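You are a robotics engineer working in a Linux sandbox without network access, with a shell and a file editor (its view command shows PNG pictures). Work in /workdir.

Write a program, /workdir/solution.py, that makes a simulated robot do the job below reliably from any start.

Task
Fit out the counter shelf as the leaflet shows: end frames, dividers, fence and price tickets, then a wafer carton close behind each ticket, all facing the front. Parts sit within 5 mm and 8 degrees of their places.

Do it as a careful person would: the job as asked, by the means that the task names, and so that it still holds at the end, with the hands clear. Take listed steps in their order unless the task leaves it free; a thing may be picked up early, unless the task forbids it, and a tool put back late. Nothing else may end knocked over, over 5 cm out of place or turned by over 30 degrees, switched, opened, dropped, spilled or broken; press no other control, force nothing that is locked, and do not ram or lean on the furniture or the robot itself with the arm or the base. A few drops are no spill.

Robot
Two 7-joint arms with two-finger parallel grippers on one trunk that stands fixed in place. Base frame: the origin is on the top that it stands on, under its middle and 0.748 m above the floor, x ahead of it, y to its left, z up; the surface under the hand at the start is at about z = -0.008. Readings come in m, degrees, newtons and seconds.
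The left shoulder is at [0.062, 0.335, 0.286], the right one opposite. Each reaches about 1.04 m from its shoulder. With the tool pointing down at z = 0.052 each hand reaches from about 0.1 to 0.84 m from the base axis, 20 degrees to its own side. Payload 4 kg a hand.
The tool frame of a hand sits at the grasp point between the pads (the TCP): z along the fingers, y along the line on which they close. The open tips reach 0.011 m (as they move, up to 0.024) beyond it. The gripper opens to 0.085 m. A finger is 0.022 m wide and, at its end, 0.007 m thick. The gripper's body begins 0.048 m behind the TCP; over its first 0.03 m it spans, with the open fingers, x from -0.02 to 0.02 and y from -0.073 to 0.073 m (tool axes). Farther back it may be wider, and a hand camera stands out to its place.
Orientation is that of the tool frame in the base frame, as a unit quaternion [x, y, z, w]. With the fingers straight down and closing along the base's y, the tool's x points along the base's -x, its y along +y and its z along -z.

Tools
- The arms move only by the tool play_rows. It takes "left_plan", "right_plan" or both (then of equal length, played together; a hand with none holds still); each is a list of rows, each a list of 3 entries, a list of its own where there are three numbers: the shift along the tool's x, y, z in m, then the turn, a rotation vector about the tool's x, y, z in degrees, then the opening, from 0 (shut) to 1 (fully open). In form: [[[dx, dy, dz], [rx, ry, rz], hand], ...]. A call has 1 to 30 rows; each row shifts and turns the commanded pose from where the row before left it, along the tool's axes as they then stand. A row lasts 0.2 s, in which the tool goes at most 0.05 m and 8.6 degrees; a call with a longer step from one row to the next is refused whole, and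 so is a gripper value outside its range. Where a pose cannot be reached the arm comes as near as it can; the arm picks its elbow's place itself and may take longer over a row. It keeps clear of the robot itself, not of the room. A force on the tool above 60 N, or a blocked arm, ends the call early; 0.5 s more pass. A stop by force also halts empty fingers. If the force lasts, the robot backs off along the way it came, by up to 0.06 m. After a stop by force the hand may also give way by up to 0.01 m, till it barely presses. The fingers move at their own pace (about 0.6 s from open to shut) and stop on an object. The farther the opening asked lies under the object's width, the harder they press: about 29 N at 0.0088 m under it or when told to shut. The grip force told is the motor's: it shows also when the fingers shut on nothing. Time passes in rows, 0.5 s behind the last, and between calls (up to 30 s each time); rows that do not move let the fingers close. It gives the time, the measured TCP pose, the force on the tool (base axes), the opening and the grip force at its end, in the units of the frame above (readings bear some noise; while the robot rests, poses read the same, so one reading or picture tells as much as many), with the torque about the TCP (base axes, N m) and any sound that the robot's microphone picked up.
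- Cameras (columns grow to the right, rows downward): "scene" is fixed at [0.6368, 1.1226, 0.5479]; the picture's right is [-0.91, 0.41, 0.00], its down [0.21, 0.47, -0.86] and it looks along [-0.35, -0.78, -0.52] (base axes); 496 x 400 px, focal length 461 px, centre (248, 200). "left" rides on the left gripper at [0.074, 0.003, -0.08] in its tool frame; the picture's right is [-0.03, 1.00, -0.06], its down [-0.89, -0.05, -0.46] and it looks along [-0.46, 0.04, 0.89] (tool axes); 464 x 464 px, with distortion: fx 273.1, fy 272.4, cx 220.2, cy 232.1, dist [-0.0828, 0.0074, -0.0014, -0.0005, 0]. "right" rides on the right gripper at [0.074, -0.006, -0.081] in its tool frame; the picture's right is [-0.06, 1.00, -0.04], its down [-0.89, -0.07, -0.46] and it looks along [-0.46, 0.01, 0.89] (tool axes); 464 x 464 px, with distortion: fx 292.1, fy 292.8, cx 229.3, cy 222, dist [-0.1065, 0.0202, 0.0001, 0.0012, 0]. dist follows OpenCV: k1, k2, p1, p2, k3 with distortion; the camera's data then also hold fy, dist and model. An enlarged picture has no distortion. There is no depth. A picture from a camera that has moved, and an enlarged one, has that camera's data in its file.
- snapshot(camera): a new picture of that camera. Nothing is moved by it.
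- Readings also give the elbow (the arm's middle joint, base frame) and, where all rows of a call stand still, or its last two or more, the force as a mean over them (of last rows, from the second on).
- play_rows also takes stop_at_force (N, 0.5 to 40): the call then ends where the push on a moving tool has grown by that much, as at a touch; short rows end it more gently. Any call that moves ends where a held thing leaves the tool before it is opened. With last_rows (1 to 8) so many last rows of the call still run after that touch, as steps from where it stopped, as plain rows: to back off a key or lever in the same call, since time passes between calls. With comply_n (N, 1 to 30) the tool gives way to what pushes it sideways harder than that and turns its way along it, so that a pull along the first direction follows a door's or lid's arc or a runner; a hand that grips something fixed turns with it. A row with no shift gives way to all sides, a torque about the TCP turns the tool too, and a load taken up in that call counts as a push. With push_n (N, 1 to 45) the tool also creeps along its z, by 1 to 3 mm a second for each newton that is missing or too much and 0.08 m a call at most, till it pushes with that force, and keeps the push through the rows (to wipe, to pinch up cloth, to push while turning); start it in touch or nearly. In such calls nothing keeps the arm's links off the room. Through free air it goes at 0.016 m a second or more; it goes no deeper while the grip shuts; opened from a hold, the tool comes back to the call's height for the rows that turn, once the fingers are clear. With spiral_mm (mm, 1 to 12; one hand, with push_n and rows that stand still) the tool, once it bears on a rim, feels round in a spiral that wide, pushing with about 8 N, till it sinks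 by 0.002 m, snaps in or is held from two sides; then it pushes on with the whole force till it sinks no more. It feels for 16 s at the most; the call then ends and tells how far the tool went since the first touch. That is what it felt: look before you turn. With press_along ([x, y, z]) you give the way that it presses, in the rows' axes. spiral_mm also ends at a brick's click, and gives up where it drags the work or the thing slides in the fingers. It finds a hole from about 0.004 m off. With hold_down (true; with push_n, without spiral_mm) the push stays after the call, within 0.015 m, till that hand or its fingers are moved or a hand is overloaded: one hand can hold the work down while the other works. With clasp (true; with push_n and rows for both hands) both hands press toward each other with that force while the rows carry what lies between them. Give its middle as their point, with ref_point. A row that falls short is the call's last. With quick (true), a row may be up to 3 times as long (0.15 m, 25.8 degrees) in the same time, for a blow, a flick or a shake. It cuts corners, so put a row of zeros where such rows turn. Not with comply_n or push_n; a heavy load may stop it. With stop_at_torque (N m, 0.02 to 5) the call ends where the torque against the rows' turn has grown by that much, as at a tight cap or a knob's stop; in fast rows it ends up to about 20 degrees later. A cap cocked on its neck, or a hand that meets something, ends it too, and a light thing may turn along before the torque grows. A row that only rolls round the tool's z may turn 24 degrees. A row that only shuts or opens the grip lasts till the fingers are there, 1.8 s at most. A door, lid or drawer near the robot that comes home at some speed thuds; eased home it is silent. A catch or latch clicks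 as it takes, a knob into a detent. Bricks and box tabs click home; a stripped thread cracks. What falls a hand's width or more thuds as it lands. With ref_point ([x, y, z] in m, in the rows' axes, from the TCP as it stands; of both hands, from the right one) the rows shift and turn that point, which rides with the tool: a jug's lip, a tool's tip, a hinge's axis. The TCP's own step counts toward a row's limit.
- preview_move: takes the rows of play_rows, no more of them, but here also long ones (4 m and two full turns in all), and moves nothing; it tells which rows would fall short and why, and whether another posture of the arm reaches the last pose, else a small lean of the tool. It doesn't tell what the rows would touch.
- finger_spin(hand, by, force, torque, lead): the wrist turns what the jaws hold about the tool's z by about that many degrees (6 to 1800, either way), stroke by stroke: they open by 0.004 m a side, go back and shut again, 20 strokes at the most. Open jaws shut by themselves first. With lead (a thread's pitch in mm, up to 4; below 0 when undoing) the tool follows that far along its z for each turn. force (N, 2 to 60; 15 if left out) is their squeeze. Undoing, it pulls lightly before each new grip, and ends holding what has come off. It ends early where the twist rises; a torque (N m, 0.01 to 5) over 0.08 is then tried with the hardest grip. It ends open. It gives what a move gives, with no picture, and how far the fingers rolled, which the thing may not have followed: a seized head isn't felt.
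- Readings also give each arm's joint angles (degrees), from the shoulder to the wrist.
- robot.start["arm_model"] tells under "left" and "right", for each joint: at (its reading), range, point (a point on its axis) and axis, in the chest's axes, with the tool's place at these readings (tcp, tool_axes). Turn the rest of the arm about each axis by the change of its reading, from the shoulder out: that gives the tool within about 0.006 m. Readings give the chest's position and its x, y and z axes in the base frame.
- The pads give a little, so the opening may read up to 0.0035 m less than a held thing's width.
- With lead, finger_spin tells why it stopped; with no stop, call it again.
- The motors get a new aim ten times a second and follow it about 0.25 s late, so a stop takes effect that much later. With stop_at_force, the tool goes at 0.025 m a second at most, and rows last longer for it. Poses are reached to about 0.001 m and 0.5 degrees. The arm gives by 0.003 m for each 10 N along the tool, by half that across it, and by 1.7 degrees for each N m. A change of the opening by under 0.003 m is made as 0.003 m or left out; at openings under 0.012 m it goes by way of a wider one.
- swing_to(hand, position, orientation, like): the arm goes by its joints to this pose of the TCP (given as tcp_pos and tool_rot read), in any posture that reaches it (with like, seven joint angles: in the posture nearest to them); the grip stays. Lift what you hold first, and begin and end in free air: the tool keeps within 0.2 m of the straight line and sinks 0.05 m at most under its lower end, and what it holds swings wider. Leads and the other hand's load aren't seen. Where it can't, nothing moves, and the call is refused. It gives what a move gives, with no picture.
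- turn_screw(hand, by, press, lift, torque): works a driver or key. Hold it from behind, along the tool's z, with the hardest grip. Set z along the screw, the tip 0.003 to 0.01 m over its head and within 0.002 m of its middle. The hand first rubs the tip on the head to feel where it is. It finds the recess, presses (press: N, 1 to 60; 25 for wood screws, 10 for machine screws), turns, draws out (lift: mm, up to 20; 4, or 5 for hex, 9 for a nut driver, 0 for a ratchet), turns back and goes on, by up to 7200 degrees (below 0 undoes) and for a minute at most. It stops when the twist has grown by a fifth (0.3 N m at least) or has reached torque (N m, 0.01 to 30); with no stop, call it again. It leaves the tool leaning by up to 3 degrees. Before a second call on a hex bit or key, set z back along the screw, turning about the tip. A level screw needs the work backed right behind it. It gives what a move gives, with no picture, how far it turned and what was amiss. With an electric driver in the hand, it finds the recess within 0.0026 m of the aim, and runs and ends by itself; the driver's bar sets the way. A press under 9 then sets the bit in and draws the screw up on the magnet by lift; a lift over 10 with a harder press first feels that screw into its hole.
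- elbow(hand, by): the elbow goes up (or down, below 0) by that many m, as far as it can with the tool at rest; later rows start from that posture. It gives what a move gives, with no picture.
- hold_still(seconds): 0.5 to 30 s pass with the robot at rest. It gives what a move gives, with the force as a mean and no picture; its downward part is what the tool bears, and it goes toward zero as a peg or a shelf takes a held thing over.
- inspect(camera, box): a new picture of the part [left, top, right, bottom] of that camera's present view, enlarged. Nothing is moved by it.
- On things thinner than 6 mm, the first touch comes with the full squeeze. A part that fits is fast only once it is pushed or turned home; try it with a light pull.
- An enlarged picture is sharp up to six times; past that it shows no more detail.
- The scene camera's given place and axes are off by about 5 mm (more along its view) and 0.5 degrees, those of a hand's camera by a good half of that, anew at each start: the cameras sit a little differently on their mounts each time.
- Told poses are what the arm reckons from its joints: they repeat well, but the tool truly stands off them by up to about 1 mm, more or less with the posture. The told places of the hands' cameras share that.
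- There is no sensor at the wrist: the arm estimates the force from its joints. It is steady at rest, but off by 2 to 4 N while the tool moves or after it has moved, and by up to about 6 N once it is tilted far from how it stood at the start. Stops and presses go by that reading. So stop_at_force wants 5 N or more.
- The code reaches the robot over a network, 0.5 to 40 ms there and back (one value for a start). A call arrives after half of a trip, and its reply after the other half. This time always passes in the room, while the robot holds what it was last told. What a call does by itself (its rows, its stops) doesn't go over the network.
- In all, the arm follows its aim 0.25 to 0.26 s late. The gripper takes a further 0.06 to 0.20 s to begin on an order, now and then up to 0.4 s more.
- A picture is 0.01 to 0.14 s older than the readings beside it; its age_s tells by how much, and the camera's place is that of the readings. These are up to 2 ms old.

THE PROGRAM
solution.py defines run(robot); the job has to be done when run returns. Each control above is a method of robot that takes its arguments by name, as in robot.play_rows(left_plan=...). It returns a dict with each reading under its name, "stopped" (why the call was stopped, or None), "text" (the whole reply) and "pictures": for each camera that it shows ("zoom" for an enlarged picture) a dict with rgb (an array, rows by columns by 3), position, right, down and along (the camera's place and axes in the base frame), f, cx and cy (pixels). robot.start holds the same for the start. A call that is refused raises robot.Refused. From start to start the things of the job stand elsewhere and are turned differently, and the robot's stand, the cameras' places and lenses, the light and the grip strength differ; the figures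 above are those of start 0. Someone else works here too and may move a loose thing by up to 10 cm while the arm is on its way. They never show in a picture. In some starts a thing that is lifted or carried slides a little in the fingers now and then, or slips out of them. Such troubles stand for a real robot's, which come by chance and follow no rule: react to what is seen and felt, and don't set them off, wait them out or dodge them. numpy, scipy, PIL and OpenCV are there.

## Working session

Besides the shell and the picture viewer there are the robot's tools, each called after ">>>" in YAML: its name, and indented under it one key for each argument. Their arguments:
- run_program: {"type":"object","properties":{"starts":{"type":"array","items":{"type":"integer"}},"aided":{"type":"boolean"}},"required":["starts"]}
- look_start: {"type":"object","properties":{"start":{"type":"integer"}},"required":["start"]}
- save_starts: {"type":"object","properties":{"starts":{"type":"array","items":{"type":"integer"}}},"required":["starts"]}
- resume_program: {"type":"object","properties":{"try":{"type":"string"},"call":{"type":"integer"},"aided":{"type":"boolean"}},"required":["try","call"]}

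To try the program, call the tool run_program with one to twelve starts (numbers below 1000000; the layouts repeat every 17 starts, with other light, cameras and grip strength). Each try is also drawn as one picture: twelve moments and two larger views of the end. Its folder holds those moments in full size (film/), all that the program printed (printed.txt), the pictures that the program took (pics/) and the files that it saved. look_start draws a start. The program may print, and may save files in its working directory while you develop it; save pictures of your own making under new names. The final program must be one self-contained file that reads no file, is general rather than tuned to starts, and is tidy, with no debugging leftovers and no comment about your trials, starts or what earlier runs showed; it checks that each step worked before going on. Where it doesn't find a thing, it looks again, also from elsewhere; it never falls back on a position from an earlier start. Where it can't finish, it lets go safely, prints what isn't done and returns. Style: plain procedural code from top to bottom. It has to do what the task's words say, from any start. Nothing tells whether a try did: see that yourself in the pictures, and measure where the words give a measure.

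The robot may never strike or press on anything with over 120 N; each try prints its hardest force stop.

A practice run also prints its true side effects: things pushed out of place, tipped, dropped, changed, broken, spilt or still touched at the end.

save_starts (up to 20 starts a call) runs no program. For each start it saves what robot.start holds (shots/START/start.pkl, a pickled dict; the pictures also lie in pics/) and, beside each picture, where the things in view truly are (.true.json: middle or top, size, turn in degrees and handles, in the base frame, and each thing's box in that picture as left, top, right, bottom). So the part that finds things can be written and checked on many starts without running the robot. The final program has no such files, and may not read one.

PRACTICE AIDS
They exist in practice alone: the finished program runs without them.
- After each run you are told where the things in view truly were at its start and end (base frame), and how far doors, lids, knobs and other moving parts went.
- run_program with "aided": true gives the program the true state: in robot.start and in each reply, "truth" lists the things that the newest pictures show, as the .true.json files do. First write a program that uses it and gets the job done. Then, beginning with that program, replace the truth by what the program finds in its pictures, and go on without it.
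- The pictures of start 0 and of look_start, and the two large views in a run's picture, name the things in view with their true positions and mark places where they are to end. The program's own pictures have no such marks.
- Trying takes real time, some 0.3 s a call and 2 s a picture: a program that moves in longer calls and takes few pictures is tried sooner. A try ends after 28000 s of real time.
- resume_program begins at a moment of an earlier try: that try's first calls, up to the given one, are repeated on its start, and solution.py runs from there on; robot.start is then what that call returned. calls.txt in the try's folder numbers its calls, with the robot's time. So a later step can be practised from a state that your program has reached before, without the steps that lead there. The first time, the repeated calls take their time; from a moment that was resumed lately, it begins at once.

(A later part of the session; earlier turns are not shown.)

```bash
cd /workdir; cat src/p4_motion.py
```

```text
# ---------------------------------------------------------------- moving

def read(reply):
    world["readings"].update(reply)
    return reply


def tool_pose(hand):
    pose = shift(*world["readings"][hand + "_tcp_pos"])
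    pose[:3, :3] = Rotation.from_quat(world["readings"][hand + "_tool_rot"]).as_matrix()
    return pose


def grip_width(hand):
    return float(np.clip(world["readings"][hand + "_grip_width"], 0, FULL_OPENING))


def grip_force(hand):
    return world["readings"][hand + "_grip_force"]


def held_by(hand):
    return next((part for part in world["parts"] if part["hand"] == hand), None)


def rest(seconds=0.5):
    read(world["robot"].hold_still(seconds=seconds))


def posture(hand, pose):
    """The elbow's place and the last joint's angle at this pose with the elbow up, or None if out of reach."""
    reach = wrist_of(pose) - SHOULDER[hand]
    span = length(reach)
    if not 0.245 < span < 0.725 or length(reach[:2]) < 0.1 or unit(reach[:2])[0] < -0.8:
        return None
    pitch = np.degrees(np.arccos(reach[2] / span)
                       - np.arccos((UPPER_ARM ** 2 + span ** 2 - FOREARM ** 2) / (2 * UPPER_ARM * span)))
    bend = np.degrees(np.arccos((span ** 2 - UPPER_ARM ** 2 - FOREARM ** 2) / (2 * UPPER_ARM * FOREARM)))
    upper_arm = turn("z", np.degrees(np.arctan2(reach[1], reach[0]))) @ turn("y", pitch)
    wrist = (upper_arm @ turn("y", bend))[:3, :3].T @ pose[:3, :3]
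    roll, flex, twist = np.degrees([np.arctan2(wrist[1, 2], wrist[0, 2]), np.arccos(np.clip(wrist[2, 2], -1, 1)),
                                    np.arctan2(wrist[2, 1], wrist[2, 0])])
    if pitch < -15 or abs(roll) > 120 or not 8 < flex < 112 or abs(twist) > 168:
        return None
    return SHOULDER[hand] + UPPER_ARM * upper_arm[:3, 2], twist


def bearing(hand, numbers):
    """The direction from the shoulder to the hand, seen from above."""
    offset = carry(hand_pose(*numbers), (0, 0, -WRIST_BEHIND_TCP / 2)) - SHOULDER[hand]
    return np.degrees(np.arctan2(offset[1], offset[0]))


def steps_through(hand, poses, step, swing=7.5):
    """Poses a row apart from the present aim on, turning the way that the last joint allows."""
    here = hand_numbers(tool_pose(hand))
    twist = world["readings"][hand + "_joint angles"][6] * (1 if hand == "right" else -1)
    twist += wrapped(here[3] - bearing(hand, here) - twist)
    steps = []
    for pose in poses:
        there = hand_numbers(pose)
        sweep = wrapped(bearing(hand, there) - bearing(hand, here))
        change = wrapped(there[3] - here[3])
        if abs(change) + abs(sweep) > 25 and abs(twist + change - sweep) > 180:
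            change -= 360 * np.sign(twist + change - sweep)
        twist += change - sweep
        there[3] = here[3] + change
        turning = np.hypot(abs(change) + abs(there[4] - here[4]), there[5] - here[5])
        count = int(np.ceil(max(length(there[:3] - here[:3]) / step, turning / swing, 1)))
        steps += [hand_pose(*numbers) for numbers in np.linspace(here, there, count + 1)[1:]]
        here = there
    return steps


def rows_for(hand, steps):
    moves = [inverse(a) @ b for a, b in zip([tool_pose(hand)] + steps, steps)]
    opening = float(np.clip(world["opening"][hand] / FULL_OPENING, 0, 1))
    return [[m[:3, 3].tolist(), rotation_vector(m).tolist(), opening] for m in moves]


def in_reach(hand, poses):
    rows = rows_for(hand, steps_through(hand, poses, step=0.3, swing=50))
    try:
        return "fall short" not in world["robot"].preview_move(**{hand + "_plan": rows})["text"]
    except world["robot"].Refused:
        return False


def play(hand, poses, step=0.035, **options):
    """Lead the hand through the poses. Returns None, or why it did not get there."""
    steps = steps_through(hand, poses, step)
    for first in range(0, len(steps), 30):
        batch = steps[first:first + 30]
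        reply = read(world["robot"].play_rows(**{hand + "_plan": rows_for(hand, batch)}, **options))
        miss = inverse(batch[-1]) @ tool_pose(hand)
        if reply["stopped"]:
            return reply["stopped"]
        if "out of reach" in reply["text"] and (length(miss[:3, 3]) > 0.003 or length(rotation_vector(miss)) > 1.5):
            return "out of reach"
    return None


def move(hand, *poses, step=0.035):
    """Go through the poses, and lift the elbow if it has sagged toward the wall on the way."""
    why = play(hand, poses, step)
    if why:
        raise Trouble(f"the {hand} hand did not arrive ({why})")
    if distances(np.array([world["readings"][hand + "_elbow"]]), back_room()).min() < 0.05:
        read(world["robot"].elbow(hand=hand, by=0.08))


def feel_toward(hand, pose, force=7):
    """Go straight and slowly until something is touched. Returns how far short of the pose that was."""
    why = play(hand, [pose], step=0.004, stop_at_force=force)
    if why and "as was asked" not in why:
        raise Trouble(f"the {hand} hand was stopped ({why})")
    return length((pose - tool_pose(hand))[:3, 3]) if why else 0


def set_opening(hand, opening):
    opening = round(float(np.clip(opening, 0, FULL_OPENING)), 4)
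    if opening != world["opening"][hand] or abs(opening - grip_width(hand)) > 0.002:
        world["opening"][hand] = opening
        play(hand, [tool_pose(hand)] * 2)


def load_points(hand):
    """Points all over the hand and what it holds, in the tool frame."""
    points, part = hand_body(round(grip_width(hand), 3))[1], held_by(hand)
    return np.vstack([points, carry(inverse(part["grasp"]), part_body(part["kind"])[1])]) if part else points


def arm_and_load(hand):
    """The solids of this arm, its column and what it holds, for the other arm to keep clear of."""
    part = held_by(hand)
    load = [part_body(part["kind"])[0] @ inverse(pose_of(part))] if part else []
    return np.vstack([arm_solids(hand), solids_of([column(hand, 0.062)]), *load])


def elbow_room(pose, elbow, points, other_arm):
    """The gap between the other arm and a forearm with these points of its hand."""
    return min(distances(beads(elbow, wrist_of(pose), 0.03), other_arm).min() - 0.045, gap(carry(pose, points[::3]), other_arm))


def way_is_clear(hand, poses, solids, other_arm):
    """Check a way that goes straight up, across and straight down; near its ends it may pass things closely."""
    points, start = load_points(hand), tool_pose(hand)
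    tight = min(0.001, *(gap(carry(pose, points), solids) - 0.001 for pose in (start, poses[-1])))
    all_solids, reached = np.vstack([solids, back_room()]), None
    for pose in steps_through(hand, poses, step=0.015):
        arm = posture(hand, pose)
        if reached and (arm is None or abs(arm[1] - reached[1]) > 60):
            return False
        reached = arm
        near_end = any(np.allclose(pose[:2], end[:2], atol=1e-5) for end in (start, poses[-1]))
        if gap(carry(pose, points), solids if near_end else all_solids) < (tight if near_end else 0.018):
            return False
        from_ends = min(length((pose - end)[:3, 3] * (1, 1, 0.25)) for end in (start, poses[-1]))
        if arm and elbow_room(pose, arm[0], points, other_arm) < min(from_ends / 3 - 0.005, 0.03):
            return False
    return True


def possible_ways(hand, goal):
    """Ways up, across and down to the goal: the straight ones from low to high, then detours from short to long."""
    start = tool_pose(hand)
    ends = np.array([hand_numbers(start), hand_numbers(goal)])
    low, high = ends[:, 2].min(), max(*ends[:, 2], 0.38)

    def way(heights, hubs):
        up, down = (shift(z=max(height - pose[2, 3], 0)) @ pose for pose, height in zip((start, goal), heights))
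        return [up, *hubs, down, goal]

    for height in np.arange(low, high + 0.02, 0.02):
        yield way((height, height), [])
    ends[:, 3] = [wrapped(end[3] - bearing(hand, end)) for end in ends]
    detours = []
    for count in (1, 2) * 250:
        hubs = []
        for share in np.sort(chance.random(count)):
            hub = ends[0] + share * (ends[1] - ends[0]) + chance.normal(size=6) * (0.11, 0.11, 0, 20, 5, 0)
            hub[2] = chance.uniform(low, high)
            hub[3] += bearing(hand, (*hub[:3], 0))
            hubs.append(hand_pose(*hub))
        detours.append(way(chance.uniform(low, high, 2), hubs))
    yield from sorted((poses for poses in detours if all(posture(hand, pose) for pose in poses[1:])),
                      key=lambda poses: length(np.diff([start, *poses], axis=0)[:, :3, 3]).sum())


def way_to(hand, goal, onward=()):
    """A clear way to the goal from which the onward poses are in reach too, or None."""
    solids, other_arm = scenery(), arm_and_load(OTHER[hand])
    clear = (poses for poses in possible_ways(hand, goal) if way_is_clear(hand, poses, solids, other_arm))
    refused = []
    for poses in clear:
        if refused.count(len(poses)) < 2 or len(poses) > 3:
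            if in_reach(hand, [*poses, *onward]):
                return poses
            refused.append(len(poses))
        if len(refused) > 15:
            break
    return None


def feel_upward(hand):
    """Go up a little by touch, if the hand is hemmed in."""
    if gap(carry(tool_pose(hand), load_points(hand)), scenery()) < 0.02:
        feel_toward(hand, shift(z=0.035) @ tool_pose(hand))


def travel(hand, goal, onward=()):
    """Go to the goal by a clear way, if need be from higher up or afresh from the parking place."""
    way = way_to(hand, goal, onward)
    for get_free in (feel_upward, feel_upward, park):
        if not way:
            get_free(hand)
            way = way_to(hand, goal, onward)
    if not way:
        raise Trouble(f"the {hand} hand has no clear way")
    move(hand, *way)


def plumb(hand, height):
    """The tool's pose straight above or below, at this height over the counter or as near it as the arm reaches."""
    pose = tool_pose(hand)
    poses = beads(shift(z=world["counter"] + height - pose[2, 3]) @ pose, pose, 0.01)
    return next((each for each in poses if posture(hand, each)), pose)


def rise(hand, height=0.2):
    """Go straight up toward this height, as far as the robot's own body allows."""
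    poses = beads(plumb(hand, height), tool_pose(hand), 0.02)
    highest = next((pose for pose in poses if pose[2, 3] > poses[-1][2, 3] + 0.003 and in_reach(hand, [pose])), None)
    if highest is not None:
        move(hand, highest, step=0.02)


def park(hand):
    """Take the hand out of the way and untwist its arm, whose elbow wanders as it works."""
    pose, other = hand_pose(*PARKING[hand]), OTHER[hand]
    if length((tool_pose(hand) - pose)[:3, 3]) > 0.015:
        way = way_to(hand, pose)
        if way is None and not held_by(other):
            move(other, *way_to(other, hand_pose(*PARKING[other])) or [])
            way = way_to(hand, pose)
        if way is None:
            rise(hand, 0.34)
        else:
            move(hand, *way)
    twisted = np.abs(np.subtract(world["readings"][hand + "_joint angles"], PARKED_JOINTS[hand])).max() > 15
    if twisted and carry(tool_pose(hand), load_points(hand))[:, 2].min() > world["counter"] + 0.2:
        read(world["robot"].swing_to(hand=hand, position=pose[:3, 3].tolist(), like=PARKED_JOINTS[hand],
                                     orientation=Rotation.from_matrix(pose[:3, :3]).as_quat().tolist()))


def get_ready(hand):
    """Make way for this hand, and untwist its arm if the elbow has wandered far."""
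    park(OTHER[hand])
    if abs(world["readings"][hand + "_joint angles"][2] - PARKED_JOINTS[hand][2]) > 40:
        park(hand)


# ---------------------------------------------------------------- choosing where to look from

@functools.lru_cache(maxsize=None)
def glances():
    """Ways to hold the camera: the hand's turn, the direction from the thing to the camera, and the bother."""
    table = []
    for heading, tilt, lean in itertools.product(range(0, 360, 30), range(-45, 31, 15), range(-30, 31, 15)):
        pose = hand_pose(0, 0, 0, heading, tilt, lean)
        for bother, ray in ((0, (-0.24, 0, 0.97)), (0.4, (0, 0, 1)), (0.4, (-0.3, 0.35, 0.89)), (0.4, (-0.3, -0.35, 0.89))):
            table.append((pose, heading, -pose[:3, :3] @ ray, bother + np.hypot(tilt, lean) / 40))
    return [np.array(column) for column in zip(*table)]


def viewpoints(hand, points, directions, distance, heading, part):
    """Hand poses that show the points from about one of these directions, the best first."""
    turns, headings, toward, bother = glances()
    off = np.degrees(np.arccos(np.clip((toward @ unit(np.atleast_2d(directions)).T).max(1), -1, 1)))
    wanted, weight = (hand_numbers(tool_pose(hand))[3], 1 / 200) if heading is None else (heading, 1 / 10)
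    costs = (bother + off / 8 + weight * np.abs(wrapped(headings - wanted)))[:, None] + [0, 0.6, 1.4, 2.4]
    solids, other_arm = np.vstack([scenery(without=part), arm_solids(OTHER[hand])]), arm_and_load(OTHER[hand])
    low = solids_of([brick((-2, 2), (-2, 2), (-1, world["counter"] + 0.17))])
    obstacles = np.vstack([solids, back_room(), low])
    own_solids, own_points = hand_body(round(grip_width(hand), 3))
    side, found = world["lens"][hand]["rgb"].shape[0], []
    for i, j in zip(*np.unravel_index(np.argsort(costs, axis=None), costs.shape)):
        if len(found) > 5 and costs[i, j] > found[0][0]:
            break
        eye = points.mean(0) + toward[i] * distance * (1, 1.25, 1.5, 1.8)[j]
        pose = shift(*eye) @ turns[i] @ shift(*-world["mount"][hand][:3, 3])
        arm = posture(hand, pose)
        if arm and gap(carry(pose, own_points[::3]), obstacles) > 0.025 and elbow_room(pose, arm[0], own_points, other_arm) > 0.04:
            seen = (np.abs(project(lens_at(hand, pose), points) - side / 2) < 0.47 * side).all(1)
            seen &= ~screened(eye, points, np.vstack([solids, own_solids @ inverse(pose)]))
            found = sorted(found + [(costs[i, j] + 6 * (1 - seen.mean()), pose)], key=lambda entry: entry[0])
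    return [pose for _, pose in found[:6]]


def look_at(hand, points, directions, distance, heading=None, part=None):
    """Bring the hand's camera to where it sees the points, and take a picture of them."""
    for pose in viewpoints(hand, points, directions, distance, heading, part):
        way = way_to(hand, pose)
        if way:
            move(hand, *way)
            rest()
            return look(hand, points)
    raise Trouble(f"the {hand} camera has no view")


def from_above(azimuth, slant):
    """The direction that leans from straight up by slant, toward the azimuth."""
    return (turn("z", azimuth) @ turn("y", slant))[:3, 2]
```

```bash
cd /workdir; cat src/p7_job.py
```

```text
# ---------------------------------------------------------------- handling the parts

def is_gripped(hand, grasp):
    return grip_force(hand) > 0.7 and max(grasp["width"] - 0.004, 0.0012) < grip_width(hand) < grasp["width"] + 0.003


def is_held(part):
    """Whether the part is still in the fingers. The gentle grip on a carton may be too faint to tell; then look."""
    return is_gripped(part["hand"], part["grip"]) or (part["kind"] == "carton" and measure_grasp(part, own_view(part)))


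def close_gently(hand, width):
    """A carton is crushed from a millimetre under its width on, so creep up on that."""
    opening = width - 0.0006
    while opening > width - 0.004:
        set_opening(hand, opening + 0.005)
        set_opening(hand, opening)
        if grip_force(hand) > 1.6:
            return
        opening -= 0.0002 if grip_force(hand) > 0.3 else 0.0004


def let_go(hand, grasp):
    """Open the fingers a little and draw them back."""
    set_opening(hand, min(grasp["opening"], grasp["width"] + 0.01))
    feel_toward(hand, tool_pose(hand) @ shift(z=-grasp["depth"] - 0.02), force=10)


def way_out(part):
    """Tool poses that draw the held part out of its seat, or out from under the things that it lies among."""
    tool, pose = tool_pose(part["hand"]), pose_of(part)
    if stands_upright(pose):
        return [shift(*0.028 * pose[:3, 2]) @ tool]
    points, solids = carry(tool, load_points(part["hand"])), scenery()

    def room(*ends):
        return [min(gap(points + step, solids), 0.005) for step in beads(*ends, 0.005)]

    def merit(aside):
        return min(room(aside, aside + 0.12 * UP)) + np.mean(room(aside / 3, aside)) - 0.05 * length(aside[:2])

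    asides = [carry(turn("z", angle), step) for angle in range(0, 360, 45) for step in ((0.012, 0, 0.008), (0.035, 0, 0.02))]
    aside = max([0.012 * UP] + (asides if merit(0.012 * UP) < 0.008 else []), key=merit)
    return [shift(*aside) @ tool, shift(*aside + 0.02 * UP) @ tool]


def drag(part):
    """Set the finger tips on a part that has fallen awkwardly, and draw it to another spot."""
    for _, hand, press, goal in ranked_drags(part)[:6]:
        tool = part["pose"] @ press["tool"]
        get_ready(hand)
        set_opening(hand, 0)
        way = way_to(hand, stand_off(tool, press), [tool, goal @ press["tool"]])
        if way:
            move(hand, *way)
            if not feel_toward(hand, shift(z=0.006) @ tool, force=5):
                feel_toward(hand, shift(z=-0.008) @ tool, force=5)
            feel_toward(hand, shift(z=-0.0015) @ tool_pose(hand), force=12)
            feel_toward(hand, goal @ inverse(part["pose"]) @ tool_pose(hand), force=12)
            part["pose"] = goal
            let_go(hand, press)
            return


def take(part):
    """Pick the part up, or take it out of the other hand."""
    giver, onward = part["hand"], routes(part)[2]
    for _, hand, grasp in ranked_grasps(part, onward):
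        tool = pose_of(part) @ grasp["tool"]
        if not giver:
            get_ready(hand)
        set_opening(hand, grasp["opening"])
        way = way_to(hand, stand_off(tool, grasp), [tool])
        part["failures"].append((hand, tool))
        if way:
            break
    else:
        if not giver and not at_home(part) and np.isfinite(onward).any():
            drag(part)
        raise Trouble("no hand could get at it")
    move(hand, *way)
    rest()

    pose, handle = pose_of(part), pose_of(part) @ grasp["handle"]
    lean = 0.7 if grasp["depth"] and part["kind"] != "carton" else 0
    leeway = (0.003, 0.004, 0.0007, lean, lean / 2, 0.15 / size_of(part["kind"])[0])
    seen_at, match, seen = polish(part, pose, [look(hand, frame_points(part, pose))], leeway, handle, rounds=4)
    if match > 0.55 and length((inverse(handle) @ seen_at @ grasp["handle"])[:2, 3] / (0.008, 0.005)) < 1:
        tool = seen_at @ grasp["tool"]
    elif seen > 0.2 and not giver and not part.pop("looked again", False):
        part["failures"].pop()
        part["looked again"] = True
        raise Trouble("it is not where it was")

    tip_travel = tip_reach(grasp["width"]) - tip_reach(grasp["opening"])
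    beyond = 0 if grasp["depth"] else PINCH_DEPTH + tip_travel
    shortfall = feel_toward(hand, tool @ shift(z=beyond))
    if shortfall < beyond + 0.002:
        if shortfall > 0:
            move(hand, tool_pose(hand) @ shift(z=(0 if grasp["depth"] else 0.0008) - tip_travel))
        if part["kind"] == "carton":
            close_gently(hand, grasp["width"])
        else:
            set_opening(hand, max(grasp["width"] - 0.009, 0))
    if not is_gripped(hand, grasp):
        let_go(hand, grasp)
        raise Trouble("the fingers did not get hold of it")

    given_by = part["grip"]
    x, _, z = (inverse(tool) @ tool_pose(hand))[:3, 3]
    part.update(hand=hand, grip=grasp, grasp=grasp["tool"] @ shift(x, 0, z))
    if giver:
        let_go(giver, given_by)
    else:
        gripped_at = tool_pose(hand)
        if any(feel_toward(hand, each, force=15) > 0.002 for each in way_out(part)) or not is_gripped(hand, grasp):
            feel_toward(hand, gripped_at)
            part["hand"] = None
            let_go(hand, grasp)
            raise Trouble("it does not come along")
    part["failures"].pop()


def watch(part, points, earlier=()):
    """The earlier pictures of the held part and, if the free hand gets a view, one more from another side."""
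    closing = tool_pose(part["hand"])[:3, 1]
    directions = np.array([from_above(azimuth, slant) for azimuth in range(0, 360, 15) for slant in (5, 25, 45, 58)])
    suitable = np.abs(directions @ closing) > 0.6
    for view in earlier:
        suitable &= directions @ unit(camera_pose(view)[:3, 3] - points.mean(0)) < 0.85
    try:
        return [*earlier, look_at(OTHER[part["hand"]], points, directions[suitable], 0.27, part=part)]
    except Trouble:
        return [*earlier]


def own_view(part):
    """A picture from the holding hand, if that shows enough of the part to measure it by."""
    return [look(part["hand"])] if part["kind"] == "carton" else []


def measure_grasp(part, views, leeway=(0.006, 0.0004, 0.01, 0.4, 4, 0.3), swings=(0,)):
    """See how the part sits in the fingers now, where it may have swung by about so much. Returns whether the pictures tell."""
    tool = tool_pose(part["hand"])
    pads = tool @ shift(z=0.012)
    fits = [polish(part, about(pads, turn("y", swing)) @ pose_of(part), views, leeway, pads) for swing in swings]
    pose, match, seen = max(fits, key=lambda fit: fit[1] * (fit[2] > 0.15))
    if match > 0.6 and seen > 0.15:
        part["grasp"] = inverse(pose) @ tool
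    return match > 0.6 and seen > 0.15


def way_down(part, pose):
    """Poses of the part from just above all that is near down to this one, keeping off a leaning end frame."""
    points, solids = part_body(part["kind"])[1], scenery(without=part)

    def room(x, z):
        return gap(carry(pose @ shift(x, 0, z), points), solids)

    top = 0.016 + next((z for z in np.arange(0.02, 0.15, 0.004) if room(0, z) > 0.011), 0.15)
    aside = max((0, -0.003, 0.003), key=lambda x: min(room(x, 0.08), 0.006))
    steps = [(aside, top), (aside, 0.085), (0, 0.07)] if aside else [(0, top)]
    return [pose @ shift(x, 0, z) for x, z in steps] + [pose]


def lowest_hold(part, pose):
    """How far above this pose the part has to be let go, if the fingers would meet something farther down."""
    points = carry(pose @ part["grasp"], hand_body(part["grip"]["opening"])[1])
    solids = scenery(without=part)
    return next((z for z in np.arange(0, 0.012, 0.001) if gap(points + z * UP, solids) > 0.003), 0)


def present(part, pose):
    """Carry the held part to above this pose, and let the free hand see how it sits in the fingers."""
    hand, watcher = part["hand"], OTHER[part["hand"]]
    park(watcher)
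    travel(hand, way_down(part, pose)[0] @ part["grasp"], [pose @ part["grasp"]])
    set_opening(watcher, FULL_OPENING)
    points = frame_points(part, pose_of(part), pose)
    views = watch(part, points)
    if views and not measure_grasp(part, views + own_view(part)):
        views = watch(part, points, views)
        if not measure_grasp(part, views, (0.01, 0.001, 0.012, 2, 12, 1), range(-90, 91, 30)):
            raise Trouble("it cannot be made out in the fingers")
    flip = inverse(read_prints(part, pose_of(part), views, half_turns())) @ pose_of(part)
    if not np.allclose(flip, np.eye(4)):
        part.update(grasp=flip @ part["grasp"], grip=dict(part["grip"], tool=flip @ part["grip"]["tool"]))
        raise Trouble("it is the wrong way round")
    if angle_between(part["grasp"], part["grip"]["tool"]) > 12:
        part["grip"] = dict(part["grip"], tool=part["grasp"])
        raise Trouble("it has swung round in the fingers")


def lower(part, poses, slack):
    """Feel along these poses with the held part. Returns whether its foot gets within slack of the last one's height."""
    hand, foot = part["hand"], corners(size_of(part["kind"]))[:4] if part["kind"] == "carton" else np.zeros((1, 3))
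    for pose in poses:
        if feel_toward(hand, pose @ part["grasp"]):
            break
    views = [look(OTHER[hand], frame_points(part, pose_of(part))), *own_view(part)]
    if not measure_grasp(part, views, (0.002, 0.0002, 0.008, 0.2, 3, 0.2)):
        measure_grasp(part, views, (0.004, 0.0002, 0.008, 0.2, 12, 0.2))
    if angle_between(poses[-1], pose_of(part)) > 7:
        feel_toward(hand, shift(z=0.03) @ tool_pose(hand), force=15)
        raise Trouble("it has swung round in the fingers")
    return carry(pose_of(part), foot)[:, 2].max() < poses[-1][2, 3] + slack


def probes(part, pose):
    """Level shifts at which to try the seat. A carton goes away from the corner that a rim has pushed up."""
    if part["kind"] == "carton":
        aside = 0.0
        for _ in range(4):
            yield shift(aside)
            aside -= np.copysign(0.002, (inverse(pose) @ pose_of(part))[2, 0])
    else:
        for radius, angles in ((0, (0, 0)), (0.0015, (90, 270, 0, 180)), (0.0025, (45, 225, 135, 315)), (0.0033, (90, 270, 0, 180))):
            yield from (shift(*carry(turn("z", angle), (radius, 0, 0))) for angle in angles)


def seat(part, pose):
    """Lower the held part to this pose; where it meets a rim, probe round about until it goes in.

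    A carton would slide in its gentle grip unfelt, so it is also looked at just under the rims.
    """
    hand, height, way = part["hand"], lowest_hold(part, pose), way_down(part, pose)
    above = (way[0] - pose)[2, 3]
    for probe in probes(part, pose):
        steps = [each for each in way[:-1] if (each - pose)[2, 3] < above + 0.001] or [shift(z=above) @ pose]
        stages = [(steps + [shift(z=height) @ pose], max(0.003, 0.008 - height))]
        if part["kind"] == "carton":
            stages = [(steps + [scaled(z=0.015) @ pose], 0.002), ([shift(z=height) @ pose], 0.005)]
        if all(lower(part, [each @ probe for each in poses], slack) for poses, slack in stages):
            return
        feel_toward(hand, shift(z=0.008) @ tool_pose(hand), force=15)
        above = (pose_of(part) - pose)[2, 3]
    raise Trouble("it does not go in")


def set_down(part, pose):
    """Bring the held part to this pose on the shelf, let go of it and see that it stands there."""
    hand, place = part["hand"], inverse(world["shelf"]) @ pose
    part["failures"].append((hand, pose @ part["grip"]["tool"]))
    present(part, pose)
    if follow_shelf([look(each) for each in HANDS], OTHER[hand]) > 0.006:
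        raise Trouble("the shelf has been moved")
    pose = world["shelf"] @ place
    if not in_reach(hand, [pose @ part["grasp"]]):
        park(OTHER[hand])
    seat(part, pose)
    if follow_shelf([look(each) for each in HANDS], OTHER[hand]) > 0.006:
        raise Trouble("the shelf has been moved")
    part["failures"].pop()
    part.update(hand=None, pose=pose, doubtful=True)
    let_go(hand, part["grip"])
    seen_at, match, seen = fit_standing(part, pose, [look(each, frame_points(part, pose)) for each in HANDS])
    if match > 0.6 and seen > 0.15 and lies_near(part, seen_at, pose):
        part.update(pose=seen_at, doubtful=False)


def hand_over(part, pose):
    """Hold the part out at this pose for the other hand to take."""
    giver, taker = part["hand"], OTHER[part["hand"]]
    part["failures"].append((giver, pose @ part["grip"]["tool"]))
    park(taker)
    travel(giver, pose @ part["grip"]["tool"])
    set_opening(taker, FULL_OPENING)
    points, away = frame_points(part, pose_of(part)), tool_pose(giver)[:3, 2]
    azimuth = np.degrees(np.arctan2(away[1], away[0]))
    views = [look_at(taker, points, from_above(azimuth + side, slant), 0.22, part=part)
             for side, slant in ((0, 10), (-60, 45), (60, 45))]
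    if not measure_grasp(part, views, (0.008, 0.002, 0.005, 12, 12, 3)):
        raise Trouble("it cannot be made out in the fingers")
    take(part)


def pass_on(part):
    """Bring the held part one step nearer to its place."""
    row, grip = HANDS.index(part["hand"]), part["grip"]
    poses, rest_of_way, onward = routes(part)
    costs = rest_of_way + [awkwardness(part, pose, [grip])[row, 0] for pose in poses]
    meeting = exchange(part, part["hand"], grip, onward) if costs.min() > HAND_OVER else None
    if meeting is not None:
        hand_over(part, meeting)
    elif np.isfinite(costs.min()):
        set_down(part, poses[costs.argmin()])
    else:
        lay_aside(part)


def lay_aside(part):
    """Bring the held part back to where it was picked up, lower it until it touches, and let go."""
    hand = part["hand"]
    x, y, _ = middle_of(part["kind"], part["pose"])[:3, 3]
    goals = [shift(z=0.04) @ part["pose"] @ part["grasp"]]
    goals += [hand_pose(x, y, world["counter"] + 0.25, heading) for heading in range(45, 360, 90)]
    with contextlib.suppress(Trouble):
        ways = (way_to(hand, goal) for goal in goals if goal[2, 2] < -0.55 and posture(hand, goal))
        move(hand, *next(filter(None, ways), []))
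        lowest = carry(tool_pose(hand), load_points(hand))[:, 2].min()
        feel_toward(hand, plumb(hand, tool_pose(hand)[2, 3] - lowest), force=5)
    part.update(pose=pose_of(part), hand=None, doubtful=True)
    let_go(hand, part["grip"])


# ---------------------------------------------------------------- the job

def lies_near(part, pose, wanted):
    """Whether the part is where it is wanted. A seat keeps its part nearer than the pictures can tell."""
    miss = inverse(middle_of(part["kind"], wanted)) @ middle_of(part["kind"], pose)
    slack = 0.8 if part["kind"] == "carton" else 1.2
    return length(miss[:3, 3]) < slack * 0.005 and length(rotation_vector(miss)) < slack * 8


def is_placed(part):
    return (not (part["lost"] or part["hand"] or part["doubtful"])
            and any(lies_near(part, part["pose"], goal) for goal in goal_poses(part)))


def install(part):
    """Work on one part until it is seen in its place, whatever happens to it on the way."""
    troubles = 0
    for _ in range(30):
        if part["hand"] and not is_held(part):
            print(f"The {name_of(part)} slipped out of the fingers.")
            part.update(pose=pose_of(part), hand=None, lost=True)
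        if is_placed(part) or troubles > (2 if part["lost"] else 6):
            break
        step = search_for if part["lost"] else pass_on if part["hand"] else examine if part["doubtful"] else take
        try:
            step(part)
        except (Trouble, world["robot"].Refused) as trouble:
            print(f"The {name_of(part)}: {trouble}.")
            troubles += not part["hand"] or is_gripped(part["hand"], part["grip"])
            part["doubtful"] = True
    if part["hand"]:
        attempt(lay_aside, part)


def attempt(step, *arguments, times=1):
    """Try a step until it works, so many times at most."""
    for _ in range(times):
        try:
            step(*arguments)
            return
        except (Trouble, world["robot"].Refused) as trouble:
            print(f"Held up: {trouble}.")


def carton_rows():
    """The direction along the insert that leads away from its tickets, and its cartons in that order."""
    cartons = [part for part in world["parts"] if part["kind"] == "carton" and part["home"] is not None]
    if len(cartons) < 2:
        raise Trouble("the delivery insert cannot be made out")
    home = cartons[0]["home"]
    along = home[:3, 1] * np.sign(home[:3, 1] @ world["shelf"][:3, 1])
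    return along, sorted(cartons, key=lambda part: part["home"][:3, 3] @ along)


def slide_insert(drawn_out):
    """Pinch the web between the two emptied carton slots and slide the insert till it is drawn out this far."""
    along, cartons = carton_rows()
    a, b = (part["home"][:3, 3] for part in cartons[-2:])
    across = (b - a) * np.sign(np.cross(b - a, along)[2])
    web = shift(*(a + b)[:2] / 2, world["counter"]) @ turn("z", np.degrees(np.arctan2(across[1], across[0])))
    web = web @ scaled(y=-CARTON_ROWS_APART, z=SUPPLY_TOP)
    grasp = {"width": world["scale"] * WEB_WIDTH, "opening": 0.046, "depth": 0.009}
    tool = web @ hand_pose(0, 0, -grasp["depth"], -90, 9) @ shift(z=-tip_reach(grasp["width"]))
    slide = shift(*(drawn_out - world["insert drawn out"]) * web[:3, 1])

    get_ready("right")
    rise("right")
    set_opening("right", grasp["opening"])
    travel("right", shift(z=0.03) @ tool, [tool, slide @ tool])
    for probe in (0, 0.004, -0.004, 0.008, -0.008):
        aim = shift(*probe * web[:3, 1]) @ tool
        move("right", shift(z=0.02) @ aim, step=0.01)
        if feel_toward("right", aim) < 0.004:
            set_opening("right", grasp["width"] - 0.003)
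            break
    gripped_at = tool_pose("right")
    if is_gripped("right", grasp):
        feel_toward("right", slide @ gripped_at, force=15)
    change = tool_pose("right") @ inverse(gripped_at)
    world["insert drawn out"] += (tool_pose("right") - gripped_at)[:3, 3] @ web[:3, 1]
    for part in world["parts"]:
        if part["supply"] == "insert" and part["home"] is not None:
            part.update(pose=change @ part["pose"] if at_home(part) else part["pose"], home=change @ part["home"])
    let_go("right", grasp)
    if abs(drawn_out - world["insert drawn out"]) > 0.015:
        raise Trouble("the delivery insert did not slide")


def uncover_tickets():
    """Make room for the hands at the tickets, which stand between a row of cartons and the left arm's column.

    That row waits at the back of the shelf for its turn, and the insert is drawn away from the column.
    """
    for carton in filter(at_home, carton_rows()[1][:-2]):
        carton["waiting"] = True
        install(carton)
        carton["waiting"] = False
    if any(map(at_home, carton_rows()[1][:-2])):
        raise Trouble("the cartons are still in the way")
    slide_insert(0.09)
    survey("insert")


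def review():
    """Look the whole shelf over, and doubt every part that is not seen in its place."""
    park("right")
    area = carry(world["shelf"] @ scaled(y=0.025), corners(world["scale"] * np.array([0.32, 0.17, 0.15]), 0.04))
    sides = ((-120, 35), (180, 30), (0, 0), (30, 25))
    views = look_from("left", area, [from_above(yaw_of(world["shelf"]) + azimuth, slant) for azimuth, slant in sides], 0.33)
    follow_shelf(views, "left")
    for part in filter(is_placed, world["parts"]):
        part["pose"], match, seen = fit_standing(part, part["pose"], views)
        part["doubtful"] = (match < 0.6 and seen > 0.1) or not is_placed(part)


def carry_out(kind):
    """Do one step of the leaflet. Returns whether all its parts are in place."""
    parts = [part for part in world["parts"] if part["kind"] == kind]
    if kind == "ticket" and any(map(at_home, parts)):
        attempt(uncover_tickets, times=3)
    for part in parts:
        install(part)
    if world["insert drawn out"] > 0.015:
        attempt(slide_insert, 0, times=3)
    return all(map(is_placed, parts))


def fit_out():
    """Go through the steps. One that fails holds up the later ones, except in the last round."""
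    attempt(measure_shelf, times=4)
    if not world["parts"]:
        return
    for supply in ("insert", "block"):
        attempt(survey, supply, times=2)
    for last_round in (False, False, True):
        for kind in STEPS:
            if not carry_out(kind) and not last_round:
                break
        attempt(review)
        if all(map(is_placed, world["parts"])):
            return


def run(robot):
    begin(robot)
    fit_out()
    for hand in reversed(HANDS):
        attempt(park, hand)
    undone = [name_of(part) for part in world["parts"] or list_parts() if not is_placed(part)]
    print("Not done: " + ", ".join(undone) + "." if undone else "The shelf is fitted out.")
```

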